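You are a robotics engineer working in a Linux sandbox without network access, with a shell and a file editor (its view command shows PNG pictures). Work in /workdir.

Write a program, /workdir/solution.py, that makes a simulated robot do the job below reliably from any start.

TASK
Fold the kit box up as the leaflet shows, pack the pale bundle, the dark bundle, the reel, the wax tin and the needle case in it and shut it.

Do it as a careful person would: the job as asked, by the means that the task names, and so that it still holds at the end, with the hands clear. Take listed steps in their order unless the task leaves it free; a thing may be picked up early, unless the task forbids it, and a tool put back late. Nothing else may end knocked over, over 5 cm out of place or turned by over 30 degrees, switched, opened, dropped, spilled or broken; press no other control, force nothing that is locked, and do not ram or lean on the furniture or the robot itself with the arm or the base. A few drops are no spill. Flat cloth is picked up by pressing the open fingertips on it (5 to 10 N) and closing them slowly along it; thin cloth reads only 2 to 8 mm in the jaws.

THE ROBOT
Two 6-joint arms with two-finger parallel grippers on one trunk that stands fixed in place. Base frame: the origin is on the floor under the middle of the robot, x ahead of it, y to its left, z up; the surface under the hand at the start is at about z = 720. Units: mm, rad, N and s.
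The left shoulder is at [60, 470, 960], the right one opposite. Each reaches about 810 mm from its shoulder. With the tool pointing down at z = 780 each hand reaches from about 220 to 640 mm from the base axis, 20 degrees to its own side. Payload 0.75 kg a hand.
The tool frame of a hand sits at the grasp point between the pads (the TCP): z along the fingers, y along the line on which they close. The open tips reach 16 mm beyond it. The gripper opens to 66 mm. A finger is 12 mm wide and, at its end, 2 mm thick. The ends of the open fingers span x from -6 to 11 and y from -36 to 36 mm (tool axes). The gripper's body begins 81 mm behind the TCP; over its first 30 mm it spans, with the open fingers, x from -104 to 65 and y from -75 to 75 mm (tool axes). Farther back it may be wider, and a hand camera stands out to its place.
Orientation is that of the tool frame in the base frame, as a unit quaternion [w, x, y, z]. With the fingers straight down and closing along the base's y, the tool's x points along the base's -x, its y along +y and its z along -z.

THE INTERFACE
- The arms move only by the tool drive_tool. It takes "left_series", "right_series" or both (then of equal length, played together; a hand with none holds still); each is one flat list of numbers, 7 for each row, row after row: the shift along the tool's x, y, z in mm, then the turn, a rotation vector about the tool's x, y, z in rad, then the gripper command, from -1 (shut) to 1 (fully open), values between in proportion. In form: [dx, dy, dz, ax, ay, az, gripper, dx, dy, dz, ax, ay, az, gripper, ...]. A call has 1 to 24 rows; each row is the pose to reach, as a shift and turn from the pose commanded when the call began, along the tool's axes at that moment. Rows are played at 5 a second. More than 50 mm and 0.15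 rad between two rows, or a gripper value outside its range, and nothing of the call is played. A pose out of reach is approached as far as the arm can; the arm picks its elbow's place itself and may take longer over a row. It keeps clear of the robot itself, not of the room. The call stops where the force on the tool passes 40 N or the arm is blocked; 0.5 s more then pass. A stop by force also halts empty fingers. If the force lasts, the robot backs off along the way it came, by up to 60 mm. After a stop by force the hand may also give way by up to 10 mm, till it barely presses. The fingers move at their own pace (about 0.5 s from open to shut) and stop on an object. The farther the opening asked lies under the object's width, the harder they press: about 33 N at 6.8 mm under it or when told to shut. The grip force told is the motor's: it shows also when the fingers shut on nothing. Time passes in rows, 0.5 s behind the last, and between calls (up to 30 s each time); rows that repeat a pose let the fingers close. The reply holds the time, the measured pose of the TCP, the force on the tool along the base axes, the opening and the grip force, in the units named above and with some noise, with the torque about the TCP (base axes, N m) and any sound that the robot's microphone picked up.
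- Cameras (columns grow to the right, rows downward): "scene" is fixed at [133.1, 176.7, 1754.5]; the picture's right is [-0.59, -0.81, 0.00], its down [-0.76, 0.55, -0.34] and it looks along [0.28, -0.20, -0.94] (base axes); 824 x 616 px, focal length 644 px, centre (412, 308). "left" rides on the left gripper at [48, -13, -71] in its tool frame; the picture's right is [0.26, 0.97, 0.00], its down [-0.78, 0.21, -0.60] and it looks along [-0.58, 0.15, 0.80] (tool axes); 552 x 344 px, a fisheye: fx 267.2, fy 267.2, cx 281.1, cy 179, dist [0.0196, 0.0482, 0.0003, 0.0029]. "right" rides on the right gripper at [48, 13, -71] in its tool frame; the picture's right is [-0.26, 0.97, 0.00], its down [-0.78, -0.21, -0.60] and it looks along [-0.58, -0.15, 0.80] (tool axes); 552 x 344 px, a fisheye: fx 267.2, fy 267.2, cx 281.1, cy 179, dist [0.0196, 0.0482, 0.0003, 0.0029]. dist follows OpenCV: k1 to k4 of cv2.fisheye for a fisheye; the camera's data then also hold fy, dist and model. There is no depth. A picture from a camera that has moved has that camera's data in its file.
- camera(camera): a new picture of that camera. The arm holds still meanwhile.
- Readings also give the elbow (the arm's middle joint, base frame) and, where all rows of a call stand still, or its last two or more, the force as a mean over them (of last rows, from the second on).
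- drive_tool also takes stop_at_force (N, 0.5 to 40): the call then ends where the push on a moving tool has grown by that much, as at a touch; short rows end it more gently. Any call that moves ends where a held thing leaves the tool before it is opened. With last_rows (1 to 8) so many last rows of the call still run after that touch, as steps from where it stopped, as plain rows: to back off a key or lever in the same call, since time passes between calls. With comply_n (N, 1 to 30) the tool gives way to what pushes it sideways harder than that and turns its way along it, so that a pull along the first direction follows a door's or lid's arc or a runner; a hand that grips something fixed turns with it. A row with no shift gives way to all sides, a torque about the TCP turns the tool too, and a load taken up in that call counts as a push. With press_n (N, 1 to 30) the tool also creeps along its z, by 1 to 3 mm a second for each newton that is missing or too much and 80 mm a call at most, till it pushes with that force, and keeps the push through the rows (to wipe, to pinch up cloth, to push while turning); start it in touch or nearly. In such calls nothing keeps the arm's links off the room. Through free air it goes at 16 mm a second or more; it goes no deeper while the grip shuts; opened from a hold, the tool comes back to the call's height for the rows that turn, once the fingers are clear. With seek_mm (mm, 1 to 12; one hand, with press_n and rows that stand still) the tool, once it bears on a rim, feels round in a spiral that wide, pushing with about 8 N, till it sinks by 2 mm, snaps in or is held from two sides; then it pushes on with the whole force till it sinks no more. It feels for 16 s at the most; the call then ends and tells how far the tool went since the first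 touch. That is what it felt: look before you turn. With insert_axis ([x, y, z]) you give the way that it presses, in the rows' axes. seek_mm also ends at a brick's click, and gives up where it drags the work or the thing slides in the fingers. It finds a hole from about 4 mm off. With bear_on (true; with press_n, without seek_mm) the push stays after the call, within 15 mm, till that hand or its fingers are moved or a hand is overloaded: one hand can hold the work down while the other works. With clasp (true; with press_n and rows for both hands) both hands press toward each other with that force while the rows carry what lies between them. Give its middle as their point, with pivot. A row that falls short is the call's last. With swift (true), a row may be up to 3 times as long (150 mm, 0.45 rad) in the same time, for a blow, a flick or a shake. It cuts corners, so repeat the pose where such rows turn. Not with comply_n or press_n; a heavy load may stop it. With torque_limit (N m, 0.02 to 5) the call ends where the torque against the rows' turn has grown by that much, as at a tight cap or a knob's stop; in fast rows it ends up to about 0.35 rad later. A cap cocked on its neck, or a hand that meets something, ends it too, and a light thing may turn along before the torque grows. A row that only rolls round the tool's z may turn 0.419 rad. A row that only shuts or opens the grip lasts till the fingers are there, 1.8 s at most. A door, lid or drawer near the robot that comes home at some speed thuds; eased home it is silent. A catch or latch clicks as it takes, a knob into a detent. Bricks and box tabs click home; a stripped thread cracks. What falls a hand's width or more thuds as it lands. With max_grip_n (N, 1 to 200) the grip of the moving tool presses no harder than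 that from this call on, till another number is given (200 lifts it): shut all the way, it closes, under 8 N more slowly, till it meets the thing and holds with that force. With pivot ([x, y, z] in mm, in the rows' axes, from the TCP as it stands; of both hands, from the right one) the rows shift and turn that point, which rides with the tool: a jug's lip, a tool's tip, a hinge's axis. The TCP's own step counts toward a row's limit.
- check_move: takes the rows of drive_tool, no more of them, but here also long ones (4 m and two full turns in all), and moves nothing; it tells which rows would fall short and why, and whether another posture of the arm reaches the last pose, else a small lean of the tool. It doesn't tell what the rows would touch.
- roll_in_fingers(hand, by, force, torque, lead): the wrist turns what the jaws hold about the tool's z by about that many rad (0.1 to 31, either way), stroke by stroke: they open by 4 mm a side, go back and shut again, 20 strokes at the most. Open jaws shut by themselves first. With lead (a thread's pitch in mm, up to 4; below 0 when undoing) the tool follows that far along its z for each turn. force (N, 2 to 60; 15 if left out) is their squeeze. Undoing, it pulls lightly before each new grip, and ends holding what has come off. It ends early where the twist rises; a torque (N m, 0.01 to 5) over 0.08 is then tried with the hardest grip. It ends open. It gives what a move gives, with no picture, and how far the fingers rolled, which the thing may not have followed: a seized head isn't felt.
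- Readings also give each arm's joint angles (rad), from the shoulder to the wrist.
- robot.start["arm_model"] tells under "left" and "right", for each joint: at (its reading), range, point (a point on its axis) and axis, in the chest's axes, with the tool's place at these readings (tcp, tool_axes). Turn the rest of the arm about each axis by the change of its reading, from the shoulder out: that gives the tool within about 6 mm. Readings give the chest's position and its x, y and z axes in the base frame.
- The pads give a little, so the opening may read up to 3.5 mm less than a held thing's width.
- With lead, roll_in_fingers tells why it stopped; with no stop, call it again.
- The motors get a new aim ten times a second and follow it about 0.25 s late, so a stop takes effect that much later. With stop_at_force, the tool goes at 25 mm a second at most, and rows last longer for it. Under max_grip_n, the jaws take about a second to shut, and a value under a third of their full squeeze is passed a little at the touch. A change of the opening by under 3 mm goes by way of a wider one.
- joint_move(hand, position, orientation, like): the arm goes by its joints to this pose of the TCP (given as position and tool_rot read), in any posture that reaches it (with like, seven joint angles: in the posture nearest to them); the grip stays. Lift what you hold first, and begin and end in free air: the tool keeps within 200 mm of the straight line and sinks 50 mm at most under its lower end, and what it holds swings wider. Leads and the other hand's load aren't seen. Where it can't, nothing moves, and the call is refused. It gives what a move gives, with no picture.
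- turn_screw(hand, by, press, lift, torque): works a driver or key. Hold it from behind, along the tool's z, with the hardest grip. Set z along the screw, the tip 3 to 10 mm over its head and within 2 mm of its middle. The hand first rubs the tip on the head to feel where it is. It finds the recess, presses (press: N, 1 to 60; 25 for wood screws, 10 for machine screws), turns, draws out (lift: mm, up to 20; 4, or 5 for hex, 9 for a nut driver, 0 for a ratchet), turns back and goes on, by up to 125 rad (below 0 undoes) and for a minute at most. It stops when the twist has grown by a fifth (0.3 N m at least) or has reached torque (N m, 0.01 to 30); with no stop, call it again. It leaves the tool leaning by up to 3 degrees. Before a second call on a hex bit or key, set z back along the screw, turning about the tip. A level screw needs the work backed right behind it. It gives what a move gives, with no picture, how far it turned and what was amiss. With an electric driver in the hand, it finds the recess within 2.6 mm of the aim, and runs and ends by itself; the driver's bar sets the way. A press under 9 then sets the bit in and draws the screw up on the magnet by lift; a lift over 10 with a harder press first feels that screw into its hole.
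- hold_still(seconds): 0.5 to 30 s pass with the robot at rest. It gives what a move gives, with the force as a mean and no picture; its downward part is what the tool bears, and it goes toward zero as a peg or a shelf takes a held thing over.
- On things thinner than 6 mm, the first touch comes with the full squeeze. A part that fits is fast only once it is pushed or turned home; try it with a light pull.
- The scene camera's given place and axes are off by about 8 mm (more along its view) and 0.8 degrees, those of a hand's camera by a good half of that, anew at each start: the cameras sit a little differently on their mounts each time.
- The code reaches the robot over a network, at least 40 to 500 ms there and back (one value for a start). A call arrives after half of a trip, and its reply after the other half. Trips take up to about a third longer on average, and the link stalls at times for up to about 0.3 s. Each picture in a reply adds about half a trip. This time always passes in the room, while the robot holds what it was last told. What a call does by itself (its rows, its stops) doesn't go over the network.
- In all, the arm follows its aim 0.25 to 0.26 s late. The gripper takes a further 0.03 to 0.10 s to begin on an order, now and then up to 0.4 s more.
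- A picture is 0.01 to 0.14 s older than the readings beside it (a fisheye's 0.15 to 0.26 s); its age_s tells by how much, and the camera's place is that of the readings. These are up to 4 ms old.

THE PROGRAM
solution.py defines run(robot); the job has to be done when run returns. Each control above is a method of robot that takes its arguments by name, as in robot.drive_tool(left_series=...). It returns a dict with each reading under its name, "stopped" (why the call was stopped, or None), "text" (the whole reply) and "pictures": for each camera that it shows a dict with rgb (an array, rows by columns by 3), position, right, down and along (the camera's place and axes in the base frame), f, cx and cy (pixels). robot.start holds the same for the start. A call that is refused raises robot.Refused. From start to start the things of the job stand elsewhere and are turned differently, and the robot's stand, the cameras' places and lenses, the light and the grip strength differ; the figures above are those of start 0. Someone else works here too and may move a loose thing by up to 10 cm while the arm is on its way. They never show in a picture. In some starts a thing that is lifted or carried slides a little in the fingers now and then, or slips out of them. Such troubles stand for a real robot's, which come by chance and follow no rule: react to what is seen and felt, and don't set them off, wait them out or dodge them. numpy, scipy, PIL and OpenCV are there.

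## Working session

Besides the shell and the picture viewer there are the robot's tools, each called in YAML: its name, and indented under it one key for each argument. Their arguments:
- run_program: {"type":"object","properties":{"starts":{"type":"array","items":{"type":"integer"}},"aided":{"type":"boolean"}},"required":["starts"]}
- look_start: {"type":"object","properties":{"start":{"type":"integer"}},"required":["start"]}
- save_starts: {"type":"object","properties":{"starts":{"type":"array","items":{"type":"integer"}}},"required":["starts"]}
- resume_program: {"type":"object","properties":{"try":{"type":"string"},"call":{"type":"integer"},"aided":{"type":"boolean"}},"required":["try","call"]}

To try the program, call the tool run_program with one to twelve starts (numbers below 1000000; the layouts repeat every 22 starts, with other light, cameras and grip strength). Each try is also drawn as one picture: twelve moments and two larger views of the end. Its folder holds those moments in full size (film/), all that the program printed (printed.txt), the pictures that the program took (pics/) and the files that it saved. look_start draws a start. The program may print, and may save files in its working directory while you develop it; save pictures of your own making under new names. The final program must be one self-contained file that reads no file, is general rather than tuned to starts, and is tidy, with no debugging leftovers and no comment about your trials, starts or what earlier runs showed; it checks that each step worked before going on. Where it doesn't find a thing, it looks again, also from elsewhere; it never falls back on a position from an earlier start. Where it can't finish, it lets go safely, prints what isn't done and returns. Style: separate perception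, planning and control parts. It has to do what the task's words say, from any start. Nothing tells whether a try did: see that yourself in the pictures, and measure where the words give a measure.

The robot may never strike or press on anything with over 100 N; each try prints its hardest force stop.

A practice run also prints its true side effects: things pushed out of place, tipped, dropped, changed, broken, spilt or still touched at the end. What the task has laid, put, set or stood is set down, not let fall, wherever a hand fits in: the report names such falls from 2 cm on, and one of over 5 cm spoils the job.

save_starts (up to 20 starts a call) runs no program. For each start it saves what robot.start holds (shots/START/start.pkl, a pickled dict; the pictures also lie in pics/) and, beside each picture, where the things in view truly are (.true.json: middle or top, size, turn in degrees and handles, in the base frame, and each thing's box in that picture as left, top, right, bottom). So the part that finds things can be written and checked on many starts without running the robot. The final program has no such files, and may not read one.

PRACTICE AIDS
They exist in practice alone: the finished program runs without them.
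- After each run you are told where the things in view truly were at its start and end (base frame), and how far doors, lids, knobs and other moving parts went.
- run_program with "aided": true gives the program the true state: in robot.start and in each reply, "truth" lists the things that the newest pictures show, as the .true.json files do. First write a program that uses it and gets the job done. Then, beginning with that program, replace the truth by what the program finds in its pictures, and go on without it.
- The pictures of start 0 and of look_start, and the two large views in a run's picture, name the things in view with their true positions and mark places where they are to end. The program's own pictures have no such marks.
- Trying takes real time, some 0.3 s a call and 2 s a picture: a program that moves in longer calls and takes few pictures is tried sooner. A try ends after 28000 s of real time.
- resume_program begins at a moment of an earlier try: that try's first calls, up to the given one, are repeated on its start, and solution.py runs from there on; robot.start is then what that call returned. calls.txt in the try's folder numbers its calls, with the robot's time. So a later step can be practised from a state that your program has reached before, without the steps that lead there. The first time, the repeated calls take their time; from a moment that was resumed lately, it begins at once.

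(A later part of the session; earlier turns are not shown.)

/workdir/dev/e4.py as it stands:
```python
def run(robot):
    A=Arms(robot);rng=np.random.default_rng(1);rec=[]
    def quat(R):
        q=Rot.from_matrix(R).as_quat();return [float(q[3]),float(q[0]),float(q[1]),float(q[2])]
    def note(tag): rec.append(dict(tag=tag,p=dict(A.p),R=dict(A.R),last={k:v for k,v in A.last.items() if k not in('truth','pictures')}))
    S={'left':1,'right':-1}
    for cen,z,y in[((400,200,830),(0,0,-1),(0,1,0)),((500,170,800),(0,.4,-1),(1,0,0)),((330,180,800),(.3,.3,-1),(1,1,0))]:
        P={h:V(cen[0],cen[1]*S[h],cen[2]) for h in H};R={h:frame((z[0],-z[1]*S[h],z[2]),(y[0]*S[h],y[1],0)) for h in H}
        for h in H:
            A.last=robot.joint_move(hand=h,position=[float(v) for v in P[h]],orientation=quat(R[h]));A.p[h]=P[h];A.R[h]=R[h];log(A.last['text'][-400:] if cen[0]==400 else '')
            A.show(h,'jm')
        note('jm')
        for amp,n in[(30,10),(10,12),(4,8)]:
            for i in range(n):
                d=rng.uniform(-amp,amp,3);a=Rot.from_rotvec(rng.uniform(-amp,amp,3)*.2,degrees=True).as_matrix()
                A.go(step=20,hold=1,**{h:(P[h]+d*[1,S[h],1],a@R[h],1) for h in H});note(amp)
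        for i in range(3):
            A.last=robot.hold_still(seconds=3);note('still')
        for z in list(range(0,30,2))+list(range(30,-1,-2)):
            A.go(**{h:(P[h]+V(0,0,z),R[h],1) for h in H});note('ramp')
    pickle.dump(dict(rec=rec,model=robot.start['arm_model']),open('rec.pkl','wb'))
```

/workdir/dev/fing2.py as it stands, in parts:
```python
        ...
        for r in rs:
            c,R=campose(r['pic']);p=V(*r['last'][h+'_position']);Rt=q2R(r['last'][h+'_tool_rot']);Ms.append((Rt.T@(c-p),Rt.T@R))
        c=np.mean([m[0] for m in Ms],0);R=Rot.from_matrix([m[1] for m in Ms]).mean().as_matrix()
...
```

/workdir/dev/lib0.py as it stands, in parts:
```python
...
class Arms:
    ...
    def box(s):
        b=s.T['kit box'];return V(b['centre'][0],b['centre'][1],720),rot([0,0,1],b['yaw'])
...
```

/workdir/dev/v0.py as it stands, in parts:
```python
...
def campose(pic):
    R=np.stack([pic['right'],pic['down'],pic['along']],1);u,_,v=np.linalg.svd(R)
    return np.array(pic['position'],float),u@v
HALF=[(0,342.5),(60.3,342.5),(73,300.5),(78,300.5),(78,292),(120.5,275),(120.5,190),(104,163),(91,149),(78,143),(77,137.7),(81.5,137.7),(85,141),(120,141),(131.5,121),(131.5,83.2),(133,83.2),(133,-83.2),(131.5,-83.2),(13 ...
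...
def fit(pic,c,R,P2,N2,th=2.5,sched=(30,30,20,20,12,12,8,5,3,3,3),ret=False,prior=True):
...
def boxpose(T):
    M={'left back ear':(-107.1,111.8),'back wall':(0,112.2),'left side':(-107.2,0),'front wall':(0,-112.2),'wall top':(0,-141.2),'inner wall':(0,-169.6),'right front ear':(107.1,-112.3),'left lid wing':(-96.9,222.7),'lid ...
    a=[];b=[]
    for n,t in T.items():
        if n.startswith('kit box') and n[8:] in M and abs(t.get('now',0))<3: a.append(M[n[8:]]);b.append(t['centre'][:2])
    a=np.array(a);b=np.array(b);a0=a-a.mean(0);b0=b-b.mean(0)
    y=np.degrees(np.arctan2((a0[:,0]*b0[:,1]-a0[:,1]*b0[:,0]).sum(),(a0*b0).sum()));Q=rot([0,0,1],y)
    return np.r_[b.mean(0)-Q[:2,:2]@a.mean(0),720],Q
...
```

```bash
mkdir -p /workdir/src && cd /workdir/src && cat > 10_geometry.py <<'E'
"""Fold the kit box as its leaflet shows, pack the five things and shut it.

Units are mm, N and degrees unless a name says otherwise; joint angles are in rad.
Poses are 4 x 4 matrices.
"""
import itertools
from collections import namedtuple

import cv2
import numpy as np
from scipy.spatial.transform import Rotation


# ======================================================================================
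# Geometry
# ======================================================================================

TABLE = 720.0
HANDS = ("left", "right")
EX, EY, EZ = np.eye(3)


class Trouble(Exception):
    """A step did not work and cannot be put right."""


def vec(*values):
    return np.array(values, float)


def unit(v):
    v = np.asarray(v, float)
    return v / (np.linalg.norm(v, axis=-1, keepdims=True) + 1e-12)


def sind(degrees):
    return np.sin(np.radians(degrees))


def cosd(degrees):
    return np.cos(np.radians(degrees))


def wrap(degrees, period=360.0):
    return (degrees + period / 2) % period - period / 2


def spin(rotation_vector):
    return cv2.Rodrigues(np.asarray(rotation_vector, float))[0]


def turn(axis, degrees):
    return spin(unit(axis) * np.radians(degrees))


def rotation_vector(rotation):
    return Rotation.from_matrix(rotation).as_rotvec()


def pose(rotation=np.eye(3), position=(0, 0, 0)):
    result = np.eye(4)
    result[:3, :3], result[:3, 3] = rotation, position
    return result


def turn_about(point, axis, degrees):
    rotation = turn(axis, degrees)
    return pose(rotation, point - rotation @ point)


def nudge(six):
    """Pose of a shift (first three numbers) and a turn in degrees (last three)."""
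    return pose(spin(np.radians(six[3:])), six[:3])


def carry(transform, points):
    return np.asarray(points, float) @ transform[:3, :3].T + transform[:3, 3]


def inverse(transform):
    return np.linalg.inv(transform)


def twists(transform):
    """Motions (columns: speed at the origin, turn) of a frame per mm along and per degree about its axes."""
    axes, origin = transform[:3, :3], transform[:3, 3]
    turns = np.radians(axes)
    return np.block([[axes, np.cross(origin, turns.T).T], [np.zeros((3, 3)), turns]])


def on_table(place):
    """Pose of something that lies on the table at (x, y, yaw)."""
    return pose(turn(EZ, place[2]), (place[0], place[1], TABLE))


E
cat > 20_card.py <<'E'
# ======================================================================================
# The card: its panels as they lie flat (x across, y toward the lid, origin under the floor's middle)
# ======================================================================================

THICK = 2.5
SIDE_X, SIDE_END, WALL_Y, WALL = 81.5, 83.2, 86.6, 51.2
RIDGE, INNER = 6.9, 49.0
LID_X, LID, WING, FLAP = 77.0, 162.8, 43.5, 42.0
LID_Y = WALL_Y + WALL
SIGNS = (-1, 1)

Panel = namedtuple("Panel", "parent hinge outward outline")


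def _panels():
    def whole(half):
        return half + [(-x, y) for x, y in reversed(half)]

    top, inner, tip = -LID_Y, -LID_Y - RIDGE, LID_Y + LID
    panels = {
        "floor": (None, (0, 0), (0, 1), whole([(SIDE_X, -WALL_Y), (SIDE_X, WALL_Y)])),
        "front": ("floor", (0, -WALL_Y), (0, -1), whole([(83.5, top), (83.5, -WALL_Y)])),
        "ridge": ("front", (0, top), (0, -1), whole([(79.3, inner), (79.3, top)])),
        "inner": ("ridge", (0, inner), (0, -1), whole([(76, inner - INNER), (79.3, inner)])),
        "back": ("floor", (0, WALL_Y), (0, 1), whole([(SIDE_X, WALL_Y), (SIDE_X, LID_Y)])),
        "lid": ("back", (0, LID_Y), (0, 1), whole([(LID_X, LID_Y), (LID_X, tip)])),
        "flap": ("lid", (0, tip), (0, 1), whole([(73, tip), (60.3, tip + FLAP)])),
    }
    for s in SIGNS:
        pairs = {
            "side": ("floor", (SIDE_X, 0), (1, 0),
                     [(SIDE_X, -SIDE_END), (133, -SIDE_END), (133, SIDE_END), (SIDE_X, SIDE_END)]),
            "front ear": (("side", s), (108, -SIDE_END), (0, -1),
                          [(85, -142.5), (120.3, -142.5), (131.5, -123), (131.5, -SIDE_END), (85, -SIDE_END)]),
            "back ear": (("side", s), (108, SIDE_END), (0, 1),
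                         [(85, SIDE_END), (131.5, SIDE_END), (131.5, 121), (120, 141), (85, 141)]),
            "wing": ("lid", (LID_X, 220), (1, 0),
                     [(LID_X, 143), (91, 149), (104, 163), (120.5, 190), (120.5, 275), (LID_X, 292.5)]),
            "tab": ("inner", (45, inner - INNER), (0, -1),
                    [(30, -196.4), (59, -196.4), (61, inner - INNER), (28, inner - INNER)]),
        }
        for name, (parent, hinge, outward, outline) in pairs.items():
            panels[name, s] = (parent, (s * hinge[0], hinge[1]), (s * outward[0], outward[1]),
                               [(s * x, y) for x, y in outline[::s]])
    return {name: Panel(parent, vec(*hinge, THICK / 2), vec(*outward, 0), np.array(outline, float))
            for name, (parent, hinge, outward, outline) in panels.items()}


PANELS = _panels()


def _rim(panel, step=5.0):
    """Points along a panel's outline, with the outward direction at each."""
    points, normals = [], []
    for a, b in zip(panel.outline, np.roll(panel.outline, -1, axis=0)):
        length = np.linalg.norm(b - a)
        if length > 12:
            along = (b - a) / length
            for distance in np.linspace(3, length - 3, int(length / step)):
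                points.append((*(a + along * distance), THICK / 2))
                normals.append((along[1], -along[0], 0))
    return np.array(points), np.array(normals)


RIMS = {name: _rim(panel) for name, panel in PANELS.items()}


class Box:
    """Where the card lies (x, y, yaw) and how far each panel is folded."""

    def __init__(self, place, folds=()):
        self.place = np.array(place, float)
        self.folds = dict.fromkeys(PANELS, 0.0)
        self.folds.update(folds)

    def folded(self, folds):
        return Box(self.place, {**self.folds, **folds})

    def frames(self):
        """Each panel's transform from flat card coordinates to the room."""
        frames = {None: on_table(self.place)}
        for name, panel in PANELS.items():
            frames[name] = frames[panel.parent] @ turn_about(panel.hinge, np.cross(panel.outward, EZ), self.folds[name])
        del frames[None]
        return frames

    def first_hit(self, eye, points, frames=None):
        """Distance from the eye to the card along the ray through each point; inf where it misses."""
        nearest = np.full(len(points), np.inf)
        rays = unit(points - eye)
        for name, frame in (frames or self.frames()).items():
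            start, local = carry(inverse(frame), eye), rays @ frame[:3, :3]
            distance = (THICK / 2 - start[2]) / np.where(abs(local[:, 2]) < 1e-6, 1e-6, local[:, 2])
            spot = start[:2] + local[:, :2] * distance[:, None]
            outline = PANELS[name].outline
            edges, offsets = np.roll(outline, -1, axis=0) - outline, spot[:, None] - outline
            inside = (edges[:, 0] * offsets[..., 1] >= edges[:, 1] * offsets[..., 0]).all(1) & (distance > 0)
            nearest = np.where(inside, np.minimum(nearest, distance), nearest)
        return nearest


E
cat > 30_arm.py <<'E'
# ======================================================================================
# The arms: kinematics, and how the true arm differs from its readings
# ======================================================================================

TIP = vec(3.5, 0.0, 16.0)
OPEN = 66.0
USED_JOINTS = [0, 1, 3, 4, 5, 6]


def reported_pose(reply, hand):
    w, x, y, z = reply[hand + "_tool_rot"]
    return pose(Rotation.from_quat([x, y, z, w]).as_matrix(), reply[hand + "_position"])


def camera_pose(picture):
    axes = np.stack([picture["right"], picture["down"], picture["along"]], axis=1)
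    return pose(Rotation.from_matrix(axes).as_matrix(), picture["position"])


class Arm:
    """Joints: heading, lean of the upper arm from upright, bend of the elbow, and the wrist's roll, pitch and spin.

    `errors` holds the joints' zero errors (degrees), then a nudge of the shoulder and one of the camera's mount.
    """

    SPREAD = vec(1, 1, 1, 2.5, 2.5, 3, 6, 6, 5, 0.4, 0.4, 0.4, 4, 4, 4, 0.5, 0.5, 0.5)
    TOOL_AXES = pose(np.array([[0, 0, 1], [0, 1, 0], [-1, 0, 0]]))
    LOW = vec(-3.0, -1.55, 0.25, -2.95, 0.2, -2.95)
    HIGH = vec(3.0, 1.36, 2.8, 2.95, 2.1, 2.95)

    def __init__(self, hand, start):
        model = start["arm_model"][hand]
        points = np.array(model["point"])[USED_JOINTS]
        self.side = 1 if hand == "left" else -1
        self.shoulder = points[1] + start["chest position"]
        self.upper, self.fore, self.hand = (np.linalg.norm(a - b) for a, b in (
            (points[2], points[1]), (points[4], points[2]), (points[4], model["tcp"])))
        self.mount = inverse(reported_pose(start, hand)) @ camera_pose(start["pictures"][hand])
        self.errors = np.zeros(18)

    def links(self, q):
        """Frames at the six joints and at the tool, as the robot believes them."""
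        steps = ((EZ, q[0], self.shoulder), (EY, q[1], 0 * EX), (EY, q[2] - np.pi / 2, self.upper * EZ),
                 (EX, q[3], self.fore * EX), (EY, q[4], 0 * EX), (EX, q[5], 0 * EX))
        frames = list(itertools.accumulate((pose(spin(axis * angle), shift) for axis, angle, shift in steps), np.matmul))
        return frames + [frames[-1] @ pose(position=self.hand * EX) @ self.TOOL_AXES]

    @staticmethod
    def joint_axes(frames):
        return np.array([frame[:3, k] for frame, k in zip(frames, (2, 1, 1, 0, 1, 0))])

    def solve(self, tool, near=None):
        """Joint angles for a believed tool pose; the wrist's pitch is positive unless `near` is closer to its twin."""
        wrist = tool[:3, 3] - self.hand * tool[:3, 2] - self.shoulder
        span = np.linalg.norm(wrist)
        lift, bend = np.arccos(np.clip([
            (self.upper ** 2 + span ** 2 - self.fore ** 2) / (2 * self.upper * span),
            (span ** 2 - self.upper ** 2 - self.fore ** 2) / (2 * self.upper * self.fore)], -1, 1))
        heading, lean = np.arctan2(wrist[1], wrist[0]), np.arccos(wrist[2] / span) - lift
        m = (spin(EZ * heading) @ spin(EY * (lean + bend - np.pi / 2))).T @ tool[:3, :3] @ self.TOOL_AXES[:3, :3].T
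        q = vec(heading, lean, bend, np.arctan2(m[1, 0], -m[2, 0]), np.arccos(np.clip(m[0, 0], -1, 1)),
                np.arctan2(m[0, 1], m[0, 2]))
        if near is None:
            return q
        twins = np.array([q, q * [1, 1, 1, 1, -1, 1] + [0, 0, 0, np.pi, 0, np.pi]])
        twins = near + wrap(twins - near, 2 * np.pi)
        return twins[np.argmin(abs(twins - near).sum(1))]

    def seat(self):
        return pose(position=self.shoulder) @ nudge(self.errors[6:12]) @ pose(position=-self.shoulder)

    def true_links(self, q):
        seat = self.seat()
        return [seat @ frame for frame in self.links(q + np.radians(self.errors[:6]))]

    def true_tool(self, q):
        return self.true_links(q)[-1]

    def true_mount(self):
        return pose(position=self.errors[12:15]) @ self.mount @ nudge(np.r_[0, 0, 0, self.errors[15:]])

    def joints_for(self, tool, near=None):
        """The readings at which the true tool has this pose."""
        zero = np.radians(self.errors[:6])
        return self.solve(inverse(self.seat()) @ tool, None if near is None else near + zero) - zero

    def margin(self, q):
        """How far (rad) the nearest joint is from the end of its comfortable range."""
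        return min((q - self.LOW).min(), (self.HIGH - q).min())

    def true_camera(self, reported):
        """True pose of the hand's camera from the reported one, and its motion per unit of each error."""
        frames = self.true_links(self.solve(reported @ inverse(self.mount)))
        camera = frames[-1] @ self.true_mount()
        turns = np.radians(self.joint_axes(frames))
        joints = np.r_[np.cross([frame[:3, 3] for frame in frames[:6]], turns).T, turns.T]
        seat = twists(pose(position=frames[0][:3, 3]))
        return camera, np.c_[joints, seat, twists(frames[-1])[:, :3], twists(camera)[:, 3:]]


class SceneCamera:
    SPREAD = vec(8, 8, 14, 0.8, 0.8, 0.8)

    def __init__(self):
        self.errors = np.zeros(6)

    def true_camera(self, reported):
        camera = reported @ nudge(self.errors)
        return camera, twists(camera)


E
cat > 40_vision.py <<'E'
# ======================================================================================
# Perception: pictures and edges
# ======================================================================================

Edges = namedtuple("Edges", "points seen normals owners")


class View:
    """A picture, its lens and the planes in which edges are sought."""

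    def __init__(self, camera, picture):
        self.camera, self.lens, self.reported = camera, picture, camera_pose(picture)
        self.rgb = picture["rgb"].astype(np.float32)
        red, green, blue = cv2.split(cv2.GaussianBlur(self.rgb, (0, 0), 0.8))
        self.light, self.warmth = red + green + blue, red - blue
        self.tint = self.warmth / (self.light + 30)

    def project(self, eye, points):
        """Pixels of points in the room, seen from the camera pose `eye`."""
        lens, local = self.lens, (points - eye[:3, 3]) @ eye[:3, :3]
        if lens.get("model") == "fisheye":
            radius = np.hypot(local[..., 0], local[..., 1]) + 1e-9
            angle = np.minimum(np.arctan2(radius, local[..., 2]), 1.5)
            scale = self._fisheye(angle) / radius
        else:
            scale = 1 / np.maximum(local[..., 2], 1)
        return local[..., :2] * scale[..., None] * (lens["f"], lens.get("fy", lens["f"])) + (lens["cx"], lens["cy"])

    def _fisheye(self, angle):
        return angle * np.polyval([*self.lens["dist"][::-1], 1], angle ** 2)

    def shows(self, pixels, border=4):
        size = np.array(self.light.shape[::-1])
        return ((pixels >= border) & (pixels < size - border)).all(-1)

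    @staticmethod
    def sample(plane, pixels):
        grid = pixels.astype(np.float32).reshape(len(pixels), -1, 2)
        values = cv2.remap(plane, grid, None, cv2.INTER_LINEAR, borderMode=cv2.BORDER_REPLICATE)
        return values.reshape(pixels.shape[:-1] + plane.shape[2:])

    def across(self, eye, points, tangents, outward):
        """Pixels of edge points and the unit directions, in the picture, that lead outward across the edges."""
        pixels = self.project(eye, points)
        along = unit(self.project(eye, points + tangents) - pixels)
        normals = along[:, ::-1] * (1, -1)
        return pixels, normals * np.sign(((self.project(eye, points + outward) - pixels) * normals).sum(1))[:, None]

    def misfit(self, eye, edges, points=None):
        """Pixel misfit of matched edges, and its change per unit twist of the points."""
        points = edges.points if points is None else points
        pixels = self.project(eye, points)
        slope = np.stack([((self.project(eye, points + step) - pixels) * edges.normals).sum(1) for step in np.eye(3)], 1)
        return ((edges.seen - pixels) * edges.normals).sum(1), np.c_[slope, np.cross(points, slope)]


def strongest_step(steps, allowed, offsets, least):
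    """Offset of the strongest allowed step in each row (nearer ones are preferred), and whether there is one."""
    score = np.where(allowed, steps * (1 - 0.3 * (offsets / offsets[-1]) ** 2), 0)
    rows, best = np.arange(len(score)), np.clip(score.argmax(1), 1, len(offsets) - 2)
    before, peak, after = (steps[rows, best + k] for k in (-1, 0, 1))
    shift = np.clip((before - after) / np.minimum(2 * (before - 2 * peak + after), -1e-3), -0.5, 0.5)
    return offsets[best] + shift * (offsets[1] - offsets[0]), score[rows, best] > least


def card_rim(view, eye, box):
    """The card's visible edges: points, tangents, outward directions, owning panels, and which stand against the room."""
    frames, origin = box.frames(), eye[:3, 3]
    parts = [(carry(frame, RIMS[name][0]), RIMS[name][1] @ frame[:3, :3].T,
              np.tile(frame[:3, 2], (len(RIMS[name][0]), 1)), np.full(len(RIMS[name][0]), index))
             for index, (name, frame) in enumerate(frames.items())]
    points, normals, faces, owners = (np.concatenate(column) for column in zip(*parts))
    tangents = np.cross(faces, normals)
    outward = unit(np.cross(points - origin, tangents))
    outward *= np.sign((outward * normals).sum(1))[:, None]
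    distance = np.linalg.norm(points - origin, axis=1)
    seen = box.first_hit(origin, points - 0.5 * normals, frames) > distance - 4
    points = points + faces * np.sign((faces * outward).sum(1))[:, None] * THICK / 2
    seen &= view.shows(view.project(eye, points)) & ((points - origin) @ eye[:3, 2] > 20)
    free = np.isinf(box.first_hit(origin, points + outward * (distance * 4 / view.lens["f"])[:, None], frames))
    return tuple(column[seen] for column in (points, tangents, outward, owners, free))


def match_outline(view, eye, box, window):
    """Match the card's outline against the room to steps from card colour to a cooler one."""
    points, tangents, outward, owners, free = card_rim(view, eye, box)
    points, tangents, outward, owners = points[free], tangents[free], outward[free], owners[free]
    if not len(points):
        return Edges(points, points[:, :2], points[:, :2], owners)
    pixels, normals = view.across(eye, points, tangents, outward)
    offsets = np.arange(-window - 4, window + 4.1, 0.5)
    line = pixels[:, None] + offsets[:, None] * normals[:, None]
    warmth, tint, light = (view.sample(plane, line) for plane in (view.warmth, view.tint, view.light))
    inner, outer = np.s_[:, :-16], np.s_[:, 16:]
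    allowed = ((tint[inner] > 0.11) & (tint[inner] - tint[outer] > 0.1) & (tint[outer] < 0.1)
               & (light[outer] > 0.33 * light[inner]) & view.shows(line[outer], 1) & view.shows(line[inner], 1))
    offset, found = strongest_step(warmth[:, 6:-10] - warmth[:, 10:-6], allowed, offsets[8:-8], 8)
    return Edges(*(column[found] for column in (points, pixels + normals * offset[:, None], normals, owners)))


def robust_step(misfit, slopes, scale, offset, spread):
    """Least-squares step that discounts misfits beyond `scale` pixels; `offset` and `spread` give the prior."""
    step, prior = np.zeros(len(spread)), np.diag(1 / np.asarray(spread, float) ** 2)
    for widen in (3, 2, 1.4, 1, 1):
        weights = 1 / (1 + ((misfit - slopes @ step) / (scale * widen)) ** 2) ** 2 / max(scale, 1) ** 2
        step = np.linalg.solve(slopes.T @ (slopes * weights[:, None]) + prior,
                               slopes.T @ (weights * misfit) - prior @ offset)
    return step


def align_view(view, eye, box, windows):
    """Move the camera pose `eye` till the card's outline fits the picture; gives the edges that fit."""
    moved = np.zeros(6)
    for window in windows:
        now = eye @ nudge(moved)
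        edges = match_outline(view, now, box, window)
        misfit, slopes = view.misfit(now, edges)
        moved += robust_step(misfit, -slopes @ twists(now), window / 4, moved, vec(8, 8, 8, 2.5, 2.5, 2.5))
    good = abs(view.misfit(eye @ nudge(moved), edges)[0]) < 1.5
    return Edges(*(column[good] for column in edges))


def _finger_edges():
    """Points, tangents and outward directions of the open fingertips' outlines, in the tool frame."""
    rows = []
    for s in SIGNS:
        near, far = TIP + vec(4.75, s * OPEN / 2, 0), TIP + vec(-4.75, s * OPEN / 2, 0)
        lines = ((far, EX, (1.5, 8), -s * EY),
                 (far + 0.15 * s * EY, vec(-0.363, 0.1 * s, -1), (2, 22), -EX),
                 (near + 3.97 * s * EY, vec(0.202, 0.442 * s, -1), (2, 14), EX))
        rows += [(start + along * t, unit(along), outward)
                 for start, along, span, outward in lines for t in np.linspace(*span, 8)]
    return tuple(np.array(column) for column in zip(*rows))


FINGER_EDGES = _finger_edges()


def match_fingers(views, mount):
    """Match the dark fingertips, which stand still in all of a hand's pictures, against what passes behind them."""
    view, (points, tangents, outward) = views[0], FINGER_EDGES
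    plane = cv2.GaussianBlur(np.percentile([v.rgb[..., 0] for v in views], 70, axis=0).astype(np.float32), (0, 0), 0.7)
    shift = np.zeros(3)
    for window in (24, 16, 10, 6, 3, 3):
        eye = pose(position=shift) @ mount
        pixels, normals = view.across(eye, points, tangents, outward)
        offsets = np.arange(-window - 1, window + 1.1, 0.5)
        light = view.sample(plane, pixels[:, None] + offsets[:, None] * normals[:, None])
        offset, found = strongest_step(light[:, 4:] - light[:, :-4], True, offsets[2:-2], 12)
        edges = Edges(points[found], (pixels + normals * offset[:, None])[found], normals[found], found[found])
        misfit, slopes = view.misfit(eye, edges)
        shift += robust_step(misfit, -slopes[:, :3], window / 4, shift, vec(5, 5, 5))
    return edges


# ======================================================================================
# Perception: calibration against the flat card
# ======================================================================================

class Calibration:
    """Finds the errors of both arms and of the scene camera from pictures of the flat card."""

    WIDE, NARROW = (30, 30, 20, 20, 12, 12, 8, 5, 3, 3), (8, 5, 3, 3)

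    def __init__(self, cameras, box):
        self.cameras, self.box = cameras, box
        self.views, self.edges, self.fingers = [], [], {}
        sizes = np.cumsum([3] + [len(camera.errors) for camera in cameras.values()])
        self.columns = {name: slice(a, b) for name, a, b in zip(cameras, sizes, sizes[1:])}

    def add(self, view):
        self.views.append(view)
        self.edges.append(self._match(view, self.WIDE))
        self._adjust()

    def finish(self):
        """Refine everything together; gives for each camera how many of its pictures fit well."""
        for hand in HANDS:
            views = [view for view in self.views if view.camera == hand]
            self.fingers[hand] = views[0], match_fingers(views, self.cameras[hand].true_mount())
        for _ in range(2):
            self._adjust()
            self.edges = [self._match(view, self.NARROW) for view in self.views]
        self._adjust()
        good = dict.fromkeys(self.cameras, 0)
        for view, edges in zip(self.views, self.edges):
            good[view.camera] += (abs(self._misfit(view, edges)[0]) < 1.2).sum() > max(30, 0.7 * len(edges.points))
        return good

    def _match(self, view, windows):
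        edges = align_view(view, self.cameras[view.camera].true_camera(view.reported)[0], self.box, windows)
        return edges._replace(points=carry(inverse(on_table(self.box.place)), edges.points))

    def _misfit(self, view, edges):
        eye, motions = self.cameras[view.camera].true_camera(view.reported)
        card = on_table(self.box.place)
        misfit, slopes = view.misfit(eye, edges, carry(card, edges.points))
        block = np.zeros((len(misfit), self.columns["scene"].stop))
        block[:, :3] = slopes @ twists(pose(position=card[:3, 3]))[:, [0, 1, 5]]
        block[:, self.columns[view.camera]] = -slopes @ motions
        return misfit, block

    def _finger_misfit(self, hand):
        (view, edges), mount = self.fingers[hand], self.cameras[hand].true_mount()
        misfit, slopes = view.misfit(mount, edges)
        block = np.zeros((len(misfit), self.columns["scene"].stop))
        block[:, self.columns[hand]][:, 12:] = -slopes @ np.c_[np.eye(6)[:, :3], twists(mount)[:, 3:]]
        return misfit, block

    def _adjust(self):
        spread = np.concatenate([(100, 100, 30)] + [3 * camera.SPREAD for camera in self.cameras.values()])
        for scale in (20, 6, 2, 1):
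            rows = [self._misfit(view, edges) for view, edges in zip(self.views, self.edges)]
            rows += [self._finger_misfit(hand) for hand in self.fingers] * 3
            errors = np.concatenate([np.zeros(3)] + [camera.errors for camera in self.cameras.values()])
            step = robust_step(*(np.concatenate(column) for column in zip(*rows)), scale, errors, spread)
            self.box.place += step[:3]
            for name, camera in self.cameras.items():
                camera.errors += step[self.columns[name]]


E
cd /workdir && cat > dev/load.py <<'E'
import glob
for _f in sorted(glob.glob('/workdir/src/*.py')): exec(compile(open(_f).read(),_f,'exec'))
import pickle,time,json
np.set_printoptions(precision=2,suppress=True,linewidth=200)
E
cat > dev/tcal.py <<'E'
exec(open('/workdir/dev/load.py').read())
import v0
for s in(14,15,9):
    D=pickle.load(open(f'/workdir/runs/006_start{s}/rec.pkl','rb'));st=pickle.load(open(f'/workdir/shots/{s}/start.pkl','rb'))
    C,Q=v0.boxpose(D['T']);truth=vec(C[0],C[1],np.degrees(np.arctan2(Q[1,0],Q[0,0])))
    res=[]
    for sl in(slice(0,26),slice(0,13),slice(13,26)):
        t=time.time()
        cams={h:Arm(h,st) for h in HANDS};cams['scene']=SceneCamera()
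        cal=Calibration(cams,Box(truth+[8,-10,1]));cal.add(View('scene',D['scene']))
        for h in HANDS:
            for r in [r for r in D['rec'] if r['h']==h][sl]: cal.add(View(h,r['pic']))
        g=cal.finish();res.append((cams,cal.box))
        print(s,g,cal.box.place-truth,'rms',np.concatenate([cal._misfit(v,e)[0] for v,e in zip(cal.views,cal.edges)]).std().round(2),[cal._finger_misfit(h)[0].std().round(2) for h in HANDS],round(time.time()-t,1))
    for h in HANDS:
        print('  ',h,res[0][0][h].errors)
        for k in(1,2):
            e=[]
            for r in D['rec']:
                if r['h']==h:
                    tip=[carry(inverse(on_table(b.place))@c[h].true_tool(c[h].solve(reported_pose(r['last'],h))),TIP) for c,b in(res[0],res[k])];e.append(tip[1]-tip[0])
            print('      half vs all: mean',np.mean(e,0),'max',np.abs(e).max(0))
E
cd dev && python3 tcal.py
```

```text
14 {'left': np.int64(26), 'right': np.int64(26), 'scene': np.int64(1)} [ 2.7 -2.9  0.1] rms 0.52 [np.float64(0.47), np.float64(0.37)] 26.2
14 {'left': np.int64(13), 'right': np.int64(13), 'scene': np.int64(1)} [ 2.7 -3.4  0.1] rms 0.49 [np.float64(0.19), np.float64(0.18)] 10.1
14 {'left': np.int64(13), 'right': np.int64(13), 'scene': np.int64(1)} [ 2.3 -2.6  0.1] rms 0.55 [np.float64(0.23), np.float64(0.18)] 10.8
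   left [ 0.5  0.4 -0.  -1.8  0.5  2.7  3.1 -0.5 -2.8 -0.5 -0.6  0.1  0.4 -2.6 -2.8 -0.5 -0.5  0.3]
      half vs all: mean [ 0.2  0.1 -0.3] max [0.4 0.3 0.6]
      half vs all: mean [0.1 0.  0.1] max [0.2 0.2 0.1]
   right [-0.5  0.1 -0.2  2.1  0.8 -2.1  4.8 -4.   1.6 -0.2 -0.  -0.1 -1.8  0.1  4.4 -0.  -0.1  0.2]
      half vs all: mean [0.1 0.3 0. ] max [0.3 0.4 0.1]
      half vs all: mean [-0.1 -0.2  0. ] max [0.2 0.2 0.1]
15 {'left': np.int64(26), 'right': np.int64(26), 'scene': np.int64(1)} [ 6.1 -0.8 -0.2] rms 0.5 [np.float64(1.67), np.float64(0.26)] 23.8
15 {'left': np.int64(13), 'right': np.int64(13), 'scene': np.int64(1)} [ 5.7 -0.9 -0.2] rms 0.51 [np.float64(0.29), np.float64(0.18)] 8.9
15 {'left': np.int64(13), 'right': np.int64(13), 'scene': np.int64(1)} [ 6.  -0.7 -0.2] rms 0.51 [np.float64(0.55), np.float64(0.17)] 9.2
   left [-1.1 -0.4 -0.5  3.7 -0.4 -1.   2.7 -3.2 -3.5  0.1  0.3 -0.2  0.7 -4.4 -2.7  0.5  0.5 -0.9]
      half vs all: mean [0.3 0.2 0.3] max [0.6 0.4 0.6]
      half vs all: mean [ 0.2 -0.2  0. ] max [0.3 0.3 0.1]
   right [-0.1  0.  -0.4 -0.2  1.2  0.8  6.6  1.8 -0.  -0.3 -0.  -0.   7.  -0.5 -6.6  0.1  0.6  0.5]
      half vs all: mean [0.2 0.2 0. ] max [0.4 0.4 0.3]
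      half vs all: mean [-0.  -0.1  0.2] max [0.2 0.2 0.3]
9 {'left': np.int64(26), 'right': np.int64(26), 'scene': np.int64(1)} [ 1.  -0.  -0.4] rms 0.58 [np.float64(0.13), np.float64(0.16)] 20.2
9 {'left': np.int64(13), 'right': np.int64(13), 'scene': np.int64(1)} [ 0.8 -0.1 -0.5] rms 0.53 [np.float64(0.13), np.float64(0.16)] 7.7
9 {'left': np.int64(13), 'right': np.int64(13), 'scene': np.int64(1)} [ 1.1 -0.  -0.4] rms 0.56 [np.float64(0.13), np.float64(0.16)] 9.9
   left [-0.6  0.1 -0.2  1.  -2.2 -1.3 -2.9  2.5 -0.4 -0.  -0.1 -0.1 -6.3 -0.3  6.1 -0.2  0.2  0.3]
      half vs all: mean [-0.2 -0.  -0.1] max [0.3 0.1 0.3]
      half vs all: mean [-0.1  0.1  0.1] max [0.2 0.2 0.2]
   right [ 0.1  0.3 -0.1 -1.3  2.3  2.4  6.   3.5 -0.4 -0.2 -0.3  0.  -4.6  3.8 -2.9  0.3  0.1 -0.2]
      half vs all: mean [-0.1 -0.   0.1] max [0.4 0.2 0.3]
      half vs all: mean [ 0.1  0.  -0.1] max [0.2 0.1 0.2]
```

```bash
cd /workdir; ls; ls src dev runs; cat src/10_geometry.py src/20_card.py src/30_arm.py
```

```text
dev
pics
runs
shots
solution.py
src
start0
tmp
dev:
cal1.py
cal2.py
cal3.py
cal4.py
cal5.py
cal6.py
cal7.py
e1.py
e2.py
e3.py
e4.py
fing.py
fing2.py
geo.py
kin0.py
lib0.py
load.py
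ortho.py
srv.py
tcal.py
tile.py
v0.py

runs:
002_start1
004_start6
005_start15
006_start14
006_start15
006_start9
007_start15
007_start9

src:
10_geometry.py
20_card.py
30_arm.py
40_vision.py
"""Fold the kit box as its leaflet shows, pack the five things and shut it.

Units are mm, N and degrees unless a name says otherwise; joint angles are in rad.
Poses are 4 x 4 matrices.
"""
import itertools
from collections import namedtuple

import cv2
import numpy as np
from scipy.spatial.transform import Rotation


# ======================================================================================
# Geometry
# ======================================================================================

TABLE = 720.0
HANDS = ("left", "right")
EX, EY, EZ = np.eye(3)


class Trouble(Exception):
    """A step did not work and cannot be put right."""


def vec(*values):
    return np.array(values, float)


def unit(v):
    v = np.asarray(v, float)
    return v / (np.linalg.norm(v, axis=-1, keepdims=True) + 1e-12)


def sind(degrees):
    return np.sin(np.radians(degrees))


def cosd(degrees):
    return np.cos(np.radians(degrees))


def wrap(degrees, period=360.0):
    return (degrees + period / 2) % period - period / 2


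def spin(rotation_vector):
    return cv2.Rodrigues(np.asarray(rotation_vector, float))[0]


def turn(axis, degrees):
    return spin(unit(axis) * np.radians(degrees))


def rotation_vector(rotation):
    return Rotation.from_matrix(rotation).as_rotvec()


def pose(rotation=np.eye(3), position=(0, 0, 0)):
    result = np.eye(4)
    result[:3, :3], result[:3, 3] = rotation, position
    return result


def turn_about(point, axis, degrees):
    rotation = turn(axis, degrees)
    return pose(rotation, point - rotation @ point)


def nudge(six):
    """Pose of a shift (first three numbers) and a turn in degrees (last three)."""
    return pose(spin(np.radians(six[3:])), six[:3])


def carry(transform, points):
    return np.asarray(points, float) @ transform[:3, :3].T + transform[:3, 3]


def inverse(transform):
    return np.linalg.inv(transform)


def twists(transform):
    """Motions (columns: speed at the origin, turn) of a frame per mm along and per degree about its axes."""
    axes, origin = transform[:3, :3], transform[:3, 3]
    turns = np.radians(axes)
    return np.block([[axes, np.cross(origin, turns.T).T], [np.zeros((3, 3)), turns]])


def on_table(place):
    """Pose of something that lies on the table at (x, y, yaw)."""
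    return pose(turn(EZ, place[2]), (place[0], place[1], TABLE))


# ======================================================================================
# The card: its panels as they lie flat (x across, y toward the lid, origin under the floor's middle)
# ======================================================================================

THICK = 2.5
SIDE_X, SIDE_END, WALL_Y, WALL = 81.5, 83.2, 86.6, 51.2
RIDGE, INNER = 6.9, 49.0
LID_X, LID, WING, FLAP = 77.0, 162.8, 43.5, 42.0
LID_Y = WALL_Y + WALL
SIGNS = (-1, 1)

Panel = namedtuple("Panel", "parent hinge outward outline")


def _panels():
    def whole(half):
        return half + [(-x, y) for x, y in reversed(half)]

    top, inner, tip = -LID_Y, -LID_Y - RIDGE, LID_Y + LID
    panels = {
        "floor": (None, (0, 0), (0, 1), whole([(SIDE_X, -WALL_Y), (SIDE_X, WALL_Y)])),
        "front": ("floor", (0, -WALL_Y), (0, -1), whole([(83.5, top), (83.5, -WALL_Y)])),
        "ridge": ("front", (0, top), (0, -1), whole([(79.3, inner), (79.3, top)])),
        "inner": ("ridge", (0, inner), (0, -1), whole([(76, inner - INNER), (79.3, inner)])),
        "back": ("floor", (0, WALL_Y), (0, 1), whole([(SIDE_X, WALL_Y), (SIDE_X, LID_Y)])),
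        "lid": ("back", (0, LID_Y), (0, 1), whole([(LID_X, LID_Y), (LID_X, tip)])),
        "flap": ("lid", (0, tip), (0, 1), whole([(73, tip), (60.3, tip + FLAP)])),
    }
    for s in SIGNS:
        pairs = {
            "side": ("floor", (SIDE_X, 0), (1, 0),
                     [(SIDE_X, -SIDE_END), (133, -SIDE_END), (133, SIDE_END), (SIDE_X, SIDE_END)]),
            "front ear": (("side", s), (108, -SIDE_END), (0, -1),
                          [(85, -142.5), (120.3, -142.5), (131.5, -123), (131.5, -SIDE_END), (85, -SIDE_END)]),
            "back ear": (("side", s), (108, SIDE_END), (0, 1),
                         [(85, SIDE_END), (131.5, SIDE_END), (131.5, 121), (120, 141), (85, 141)]),
            "wing": ("lid", (LID_X, 220), (1, 0),
                     [(LID_X, 143), (91, 149), (104, 163), (120.5, 190), (120.5, 275), (LID_X, 292.5)]),
            "tab": ("inner", (45, inner - INNER), (0, -1),
                    [(30, -196.4), (59, -196.4), (61, inner - INNER), (28, inner - INNER)]),
        }
        for name, (parent, hinge, outward, outline) in pairs.items():
            panels[name, s] = (parent, (s * hinge[0], hinge[1]), (s * outward[0], outward[1]),
                               [(s * x, y) for x, y in outline[::s]])
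    return {name: Panel(parent, vec(*hinge, THICK / 2), vec(*outward, 0), np.array(outline, float))
            for name, (parent, hinge, outward, outline) in panels.items()}


PANELS = _panels()


def _rim(panel, step=5.0):
    """Points along a panel's outline, with the outward direction at each."""
    points, normals = [], []
    for a, b in zip(panel.outline, np.roll(panel.outline, -1, axis=0)):
        length = np.linalg.norm(b - a)
        if length > 12:
            along = (b - a) / length
            for distance in np.linspace(3, length - 3, int(length / step)):
                points.append((*(a + along * distance), THICK / 2))
                normals.append((along[1], -along[0], 0))
    return np.array(points), np.array(normals)


RIMS = {name: _rim(panel) for name, panel in PANELS.items()}


class Box:
    """Where the card lies (x, y, yaw) and how far each panel is folded."""

    def __init__(self, place, folds=()):
        self.place = np.array(place, float)
        self.folds = dict.fromkeys(PANELS, 0.0)
        self.folds.update(folds)

    def folded(self, folds):
        return Box(self.place, {**self.folds, **folds})

    def frames(self):
        """Each panel's transform from flat card coordinates to the room."""
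        frames = {None: on_table(self.place)}
        for name, panel in PANELS.items():
            frames[name] = frames[panel.parent] @ turn_about(panel.hinge, np.cross(panel.outward, EZ), self.folds[name])
        del frames[None]
        return frames

    def first_hit(self, eye, points, frames=None):
        """Distance from the eye to the card along the ray through each point; inf where it misses."""
        nearest = np.full(len(points), np.inf)
        rays = unit(points - eye)
        for name, frame in (frames or self.frames()).items():
            start, local = carry(inverse(frame), eye), rays @ frame[:3, :3]
            distance = (THICK / 2 - start[2]) / np.where(abs(local[:, 2]) < 1e-6, 1e-6, local[:, 2])
            spot = start[:2] + local[:, :2] * distance[:, None]
            outline = PANELS[name].outline
            edges, offsets = np.roll(outline, -1, axis=0) - outline, spot[:, None] - outline
            inside = (edges[:, 0] * offsets[..., 1] >= edges[:, 1] * offsets[..., 0]).all(1) & (distance > 0)
            nearest = np.where(inside, np.minimum(nearest, distance), nearest)
        return nearest


# ======================================================================================
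# The arms: kinematics, and how the true arm differs from its readings
# ======================================================================================

TIP = vec(3.5, 0.0, 16.0)
OPEN = 66.0
USED_JOINTS = [0, 1, 3, 4, 5, 6]


def reported_pose(reply, hand):
    w, x, y, z = reply[hand + "_tool_rot"]
    return pose(Rotation.from_quat([x, y, z, w]).as_matrix(), reply[hand + "_position"])


def camera_pose(picture):
    axes = np.stack([picture["right"], picture["down"], picture["along"]], axis=1)
    return pose(Rotation.from_matrix(axes).as_matrix(), picture["position"])


class Arm:
    """Joints: heading, lean of the upper arm from upright, bend of the elbow, and the wrist's roll, pitch and spin.

    `errors` holds the joints' zero errors (degrees), then a nudge of the shoulder and one of the camera's mount.
    """

    SPREAD = vec(1, 1, 1, 2.5, 2.5, 3, 6, 6, 5, 0.4, 0.4, 0.4, 4, 4, 4, 0.5, 0.5, 0.5)
    TOOL_AXES = pose(np.array([[0, 0, 1], [0, 1, 0], [-1, 0, 0]]))
    LOW = vec(-3.0, -1.55, 0.25, -2.95, 0.2, -2.95)
    HIGH = vec(3.0, 1.36, 2.8, 2.95, 2.1, 2.95)

    def __init__(self, hand, start):
        model = start["arm_model"][hand]
        points = np.array(model["point"])[USED_JOINTS]
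        self.side = 1 if hand == "left" else -1
        self.shoulder = points[1] + start["chest position"]
        self.upper, self.fore, self.hand = (np.linalg.norm(a - b) for a, b in (
            (points[2], points[1]), (points[4], points[2]), (points[4], model["tcp"])))
        self.mount = inverse(reported_pose(start, hand)) @ camera_pose(start["pictures"][hand])
        self.errors = np.zeros(18)

    def links(self, q):
        """Frames at the six joints and at the tool, as the robot believes them."""
        steps = ((EZ, q[0], self.shoulder), (EY, q[1], 0 * EX), (EY, q[2] - np.pi / 2, self.upper * EZ),
                 (EX, q[3], self.fore * EX), (EY, q[4], 0 * EX), (EX, q[5], 0 * EX))
        frames = list(itertools.accumulate((pose(spin(axis * angle), shift) for axis, angle, shift in steps), np.matmul))
        return frames + [frames[-1] @ pose(position=self.hand * EX) @ self.TOOL_AXES]

    @staticmethod
    def joint_axes(frames):
        return np.array([frame[:3, k] for frame, k in zip(frames, (2, 1, 1, 0, 1, 0))])

    def solve(self, tool, near=None):
        """Joint angles for a believed tool pose; the wrist's pitch is positive unless `near` is closer to its twin."""
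        wrist = tool[:3, 3] - self.hand * tool[:3, 2] - self.shoulder
        span = np.linalg.norm(wrist)
        lift, bend = np.arccos(np.clip([
            (self.upper ** 2 + span ** 2 - self.fore ** 2) / (2 * self.upper * span),
            (span ** 2 - self.upper ** 2 - self.fore ** 2) / (2 * self.upper * self.fore)], -1, 1))
        heading, lean = np.arctan2(wrist[1], wrist[0]), np.arccos(wrist[2] / span) - lift
        m = (spin(EZ * heading) @ spin(EY * (lean + bend - np.pi / 2))).T @ tool[:3, :3] @ self.TOOL_AXES[:3, :3].T
        q = vec(heading, lean, bend, np.arctan2(m[1, 0], -m[2, 0]), np.arccos(np.clip(m[0, 0], -1, 1)),
                np.arctan2(m[0, 1], m[0, 2]))
        if near is None:
            return q
        twins = np.array([q, q * [1, 1, 1, 1, -1, 1] + [0, 0, 0, np.pi, 0, np.pi]])
        twins = near + wrap(twins - near, 2 * np.pi)
        return twins[np.argmin(abs(twins - near).sum(1))]

    def seat(self):
        return pose(position=self.shoulder) @ nudge(self.errors[6:12]) @ pose(position=-self.shoulder)

    def true_links(self, q):
        seat = self.seat()
        return [seat @ frame for frame in self.links(q + np.radians(self.errors[:6]))]

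    def true_tool(self, q):
        return self.true_links(q)[-1]

    def true_mount(self):
        return pose(position=self.errors[12:15]) @ self.mount @ nudge(np.r_[0, 0, 0, self.errors[15:]])

    def joints_for(self, tool, near=None):
        """The readings at which the true tool has this pose."""
        zero = np.radians(self.errors[:6])
        return self.solve(inverse(self.seat()) @ tool, None if near is None else near + zero) - zero

    def margin(self, q):
        """How far (rad) the nearest joint is from the end of its comfortable range."""
        return min((q - self.LOW).min(), (self.HIGH - q).min())

    def true_camera(self, reported):
        """True pose of the hand's camera from the reported one, and its motion per unit of each error."""
        frames = self.true_links(self.solve(reported @ inverse(self.mount)))
        camera = frames[-1] @ self.true_mount()
        turns = np.radians(self.joint_axes(frames))
        joints = np.r_[np.cross([frame[:3, 3] for frame in frames[:6]], turns).T, turns.T]
        seat = twists(pose(position=frames[0][:3, 3]))
        return camera, np.c_[joints, seat, twists(frames[-1])[:, :3], twists(camera)[:, 3:]]


class SceneCamera:
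    SPREAD = vec(8, 8, 14, 0.8, 0.8, 0.8)

    def __init__(self):
        self.errors = np.zeros(6)

    def true_camera(self, reported):
        camera = reported @ nudge(self.errors)
        return camera, twists(camera)
```

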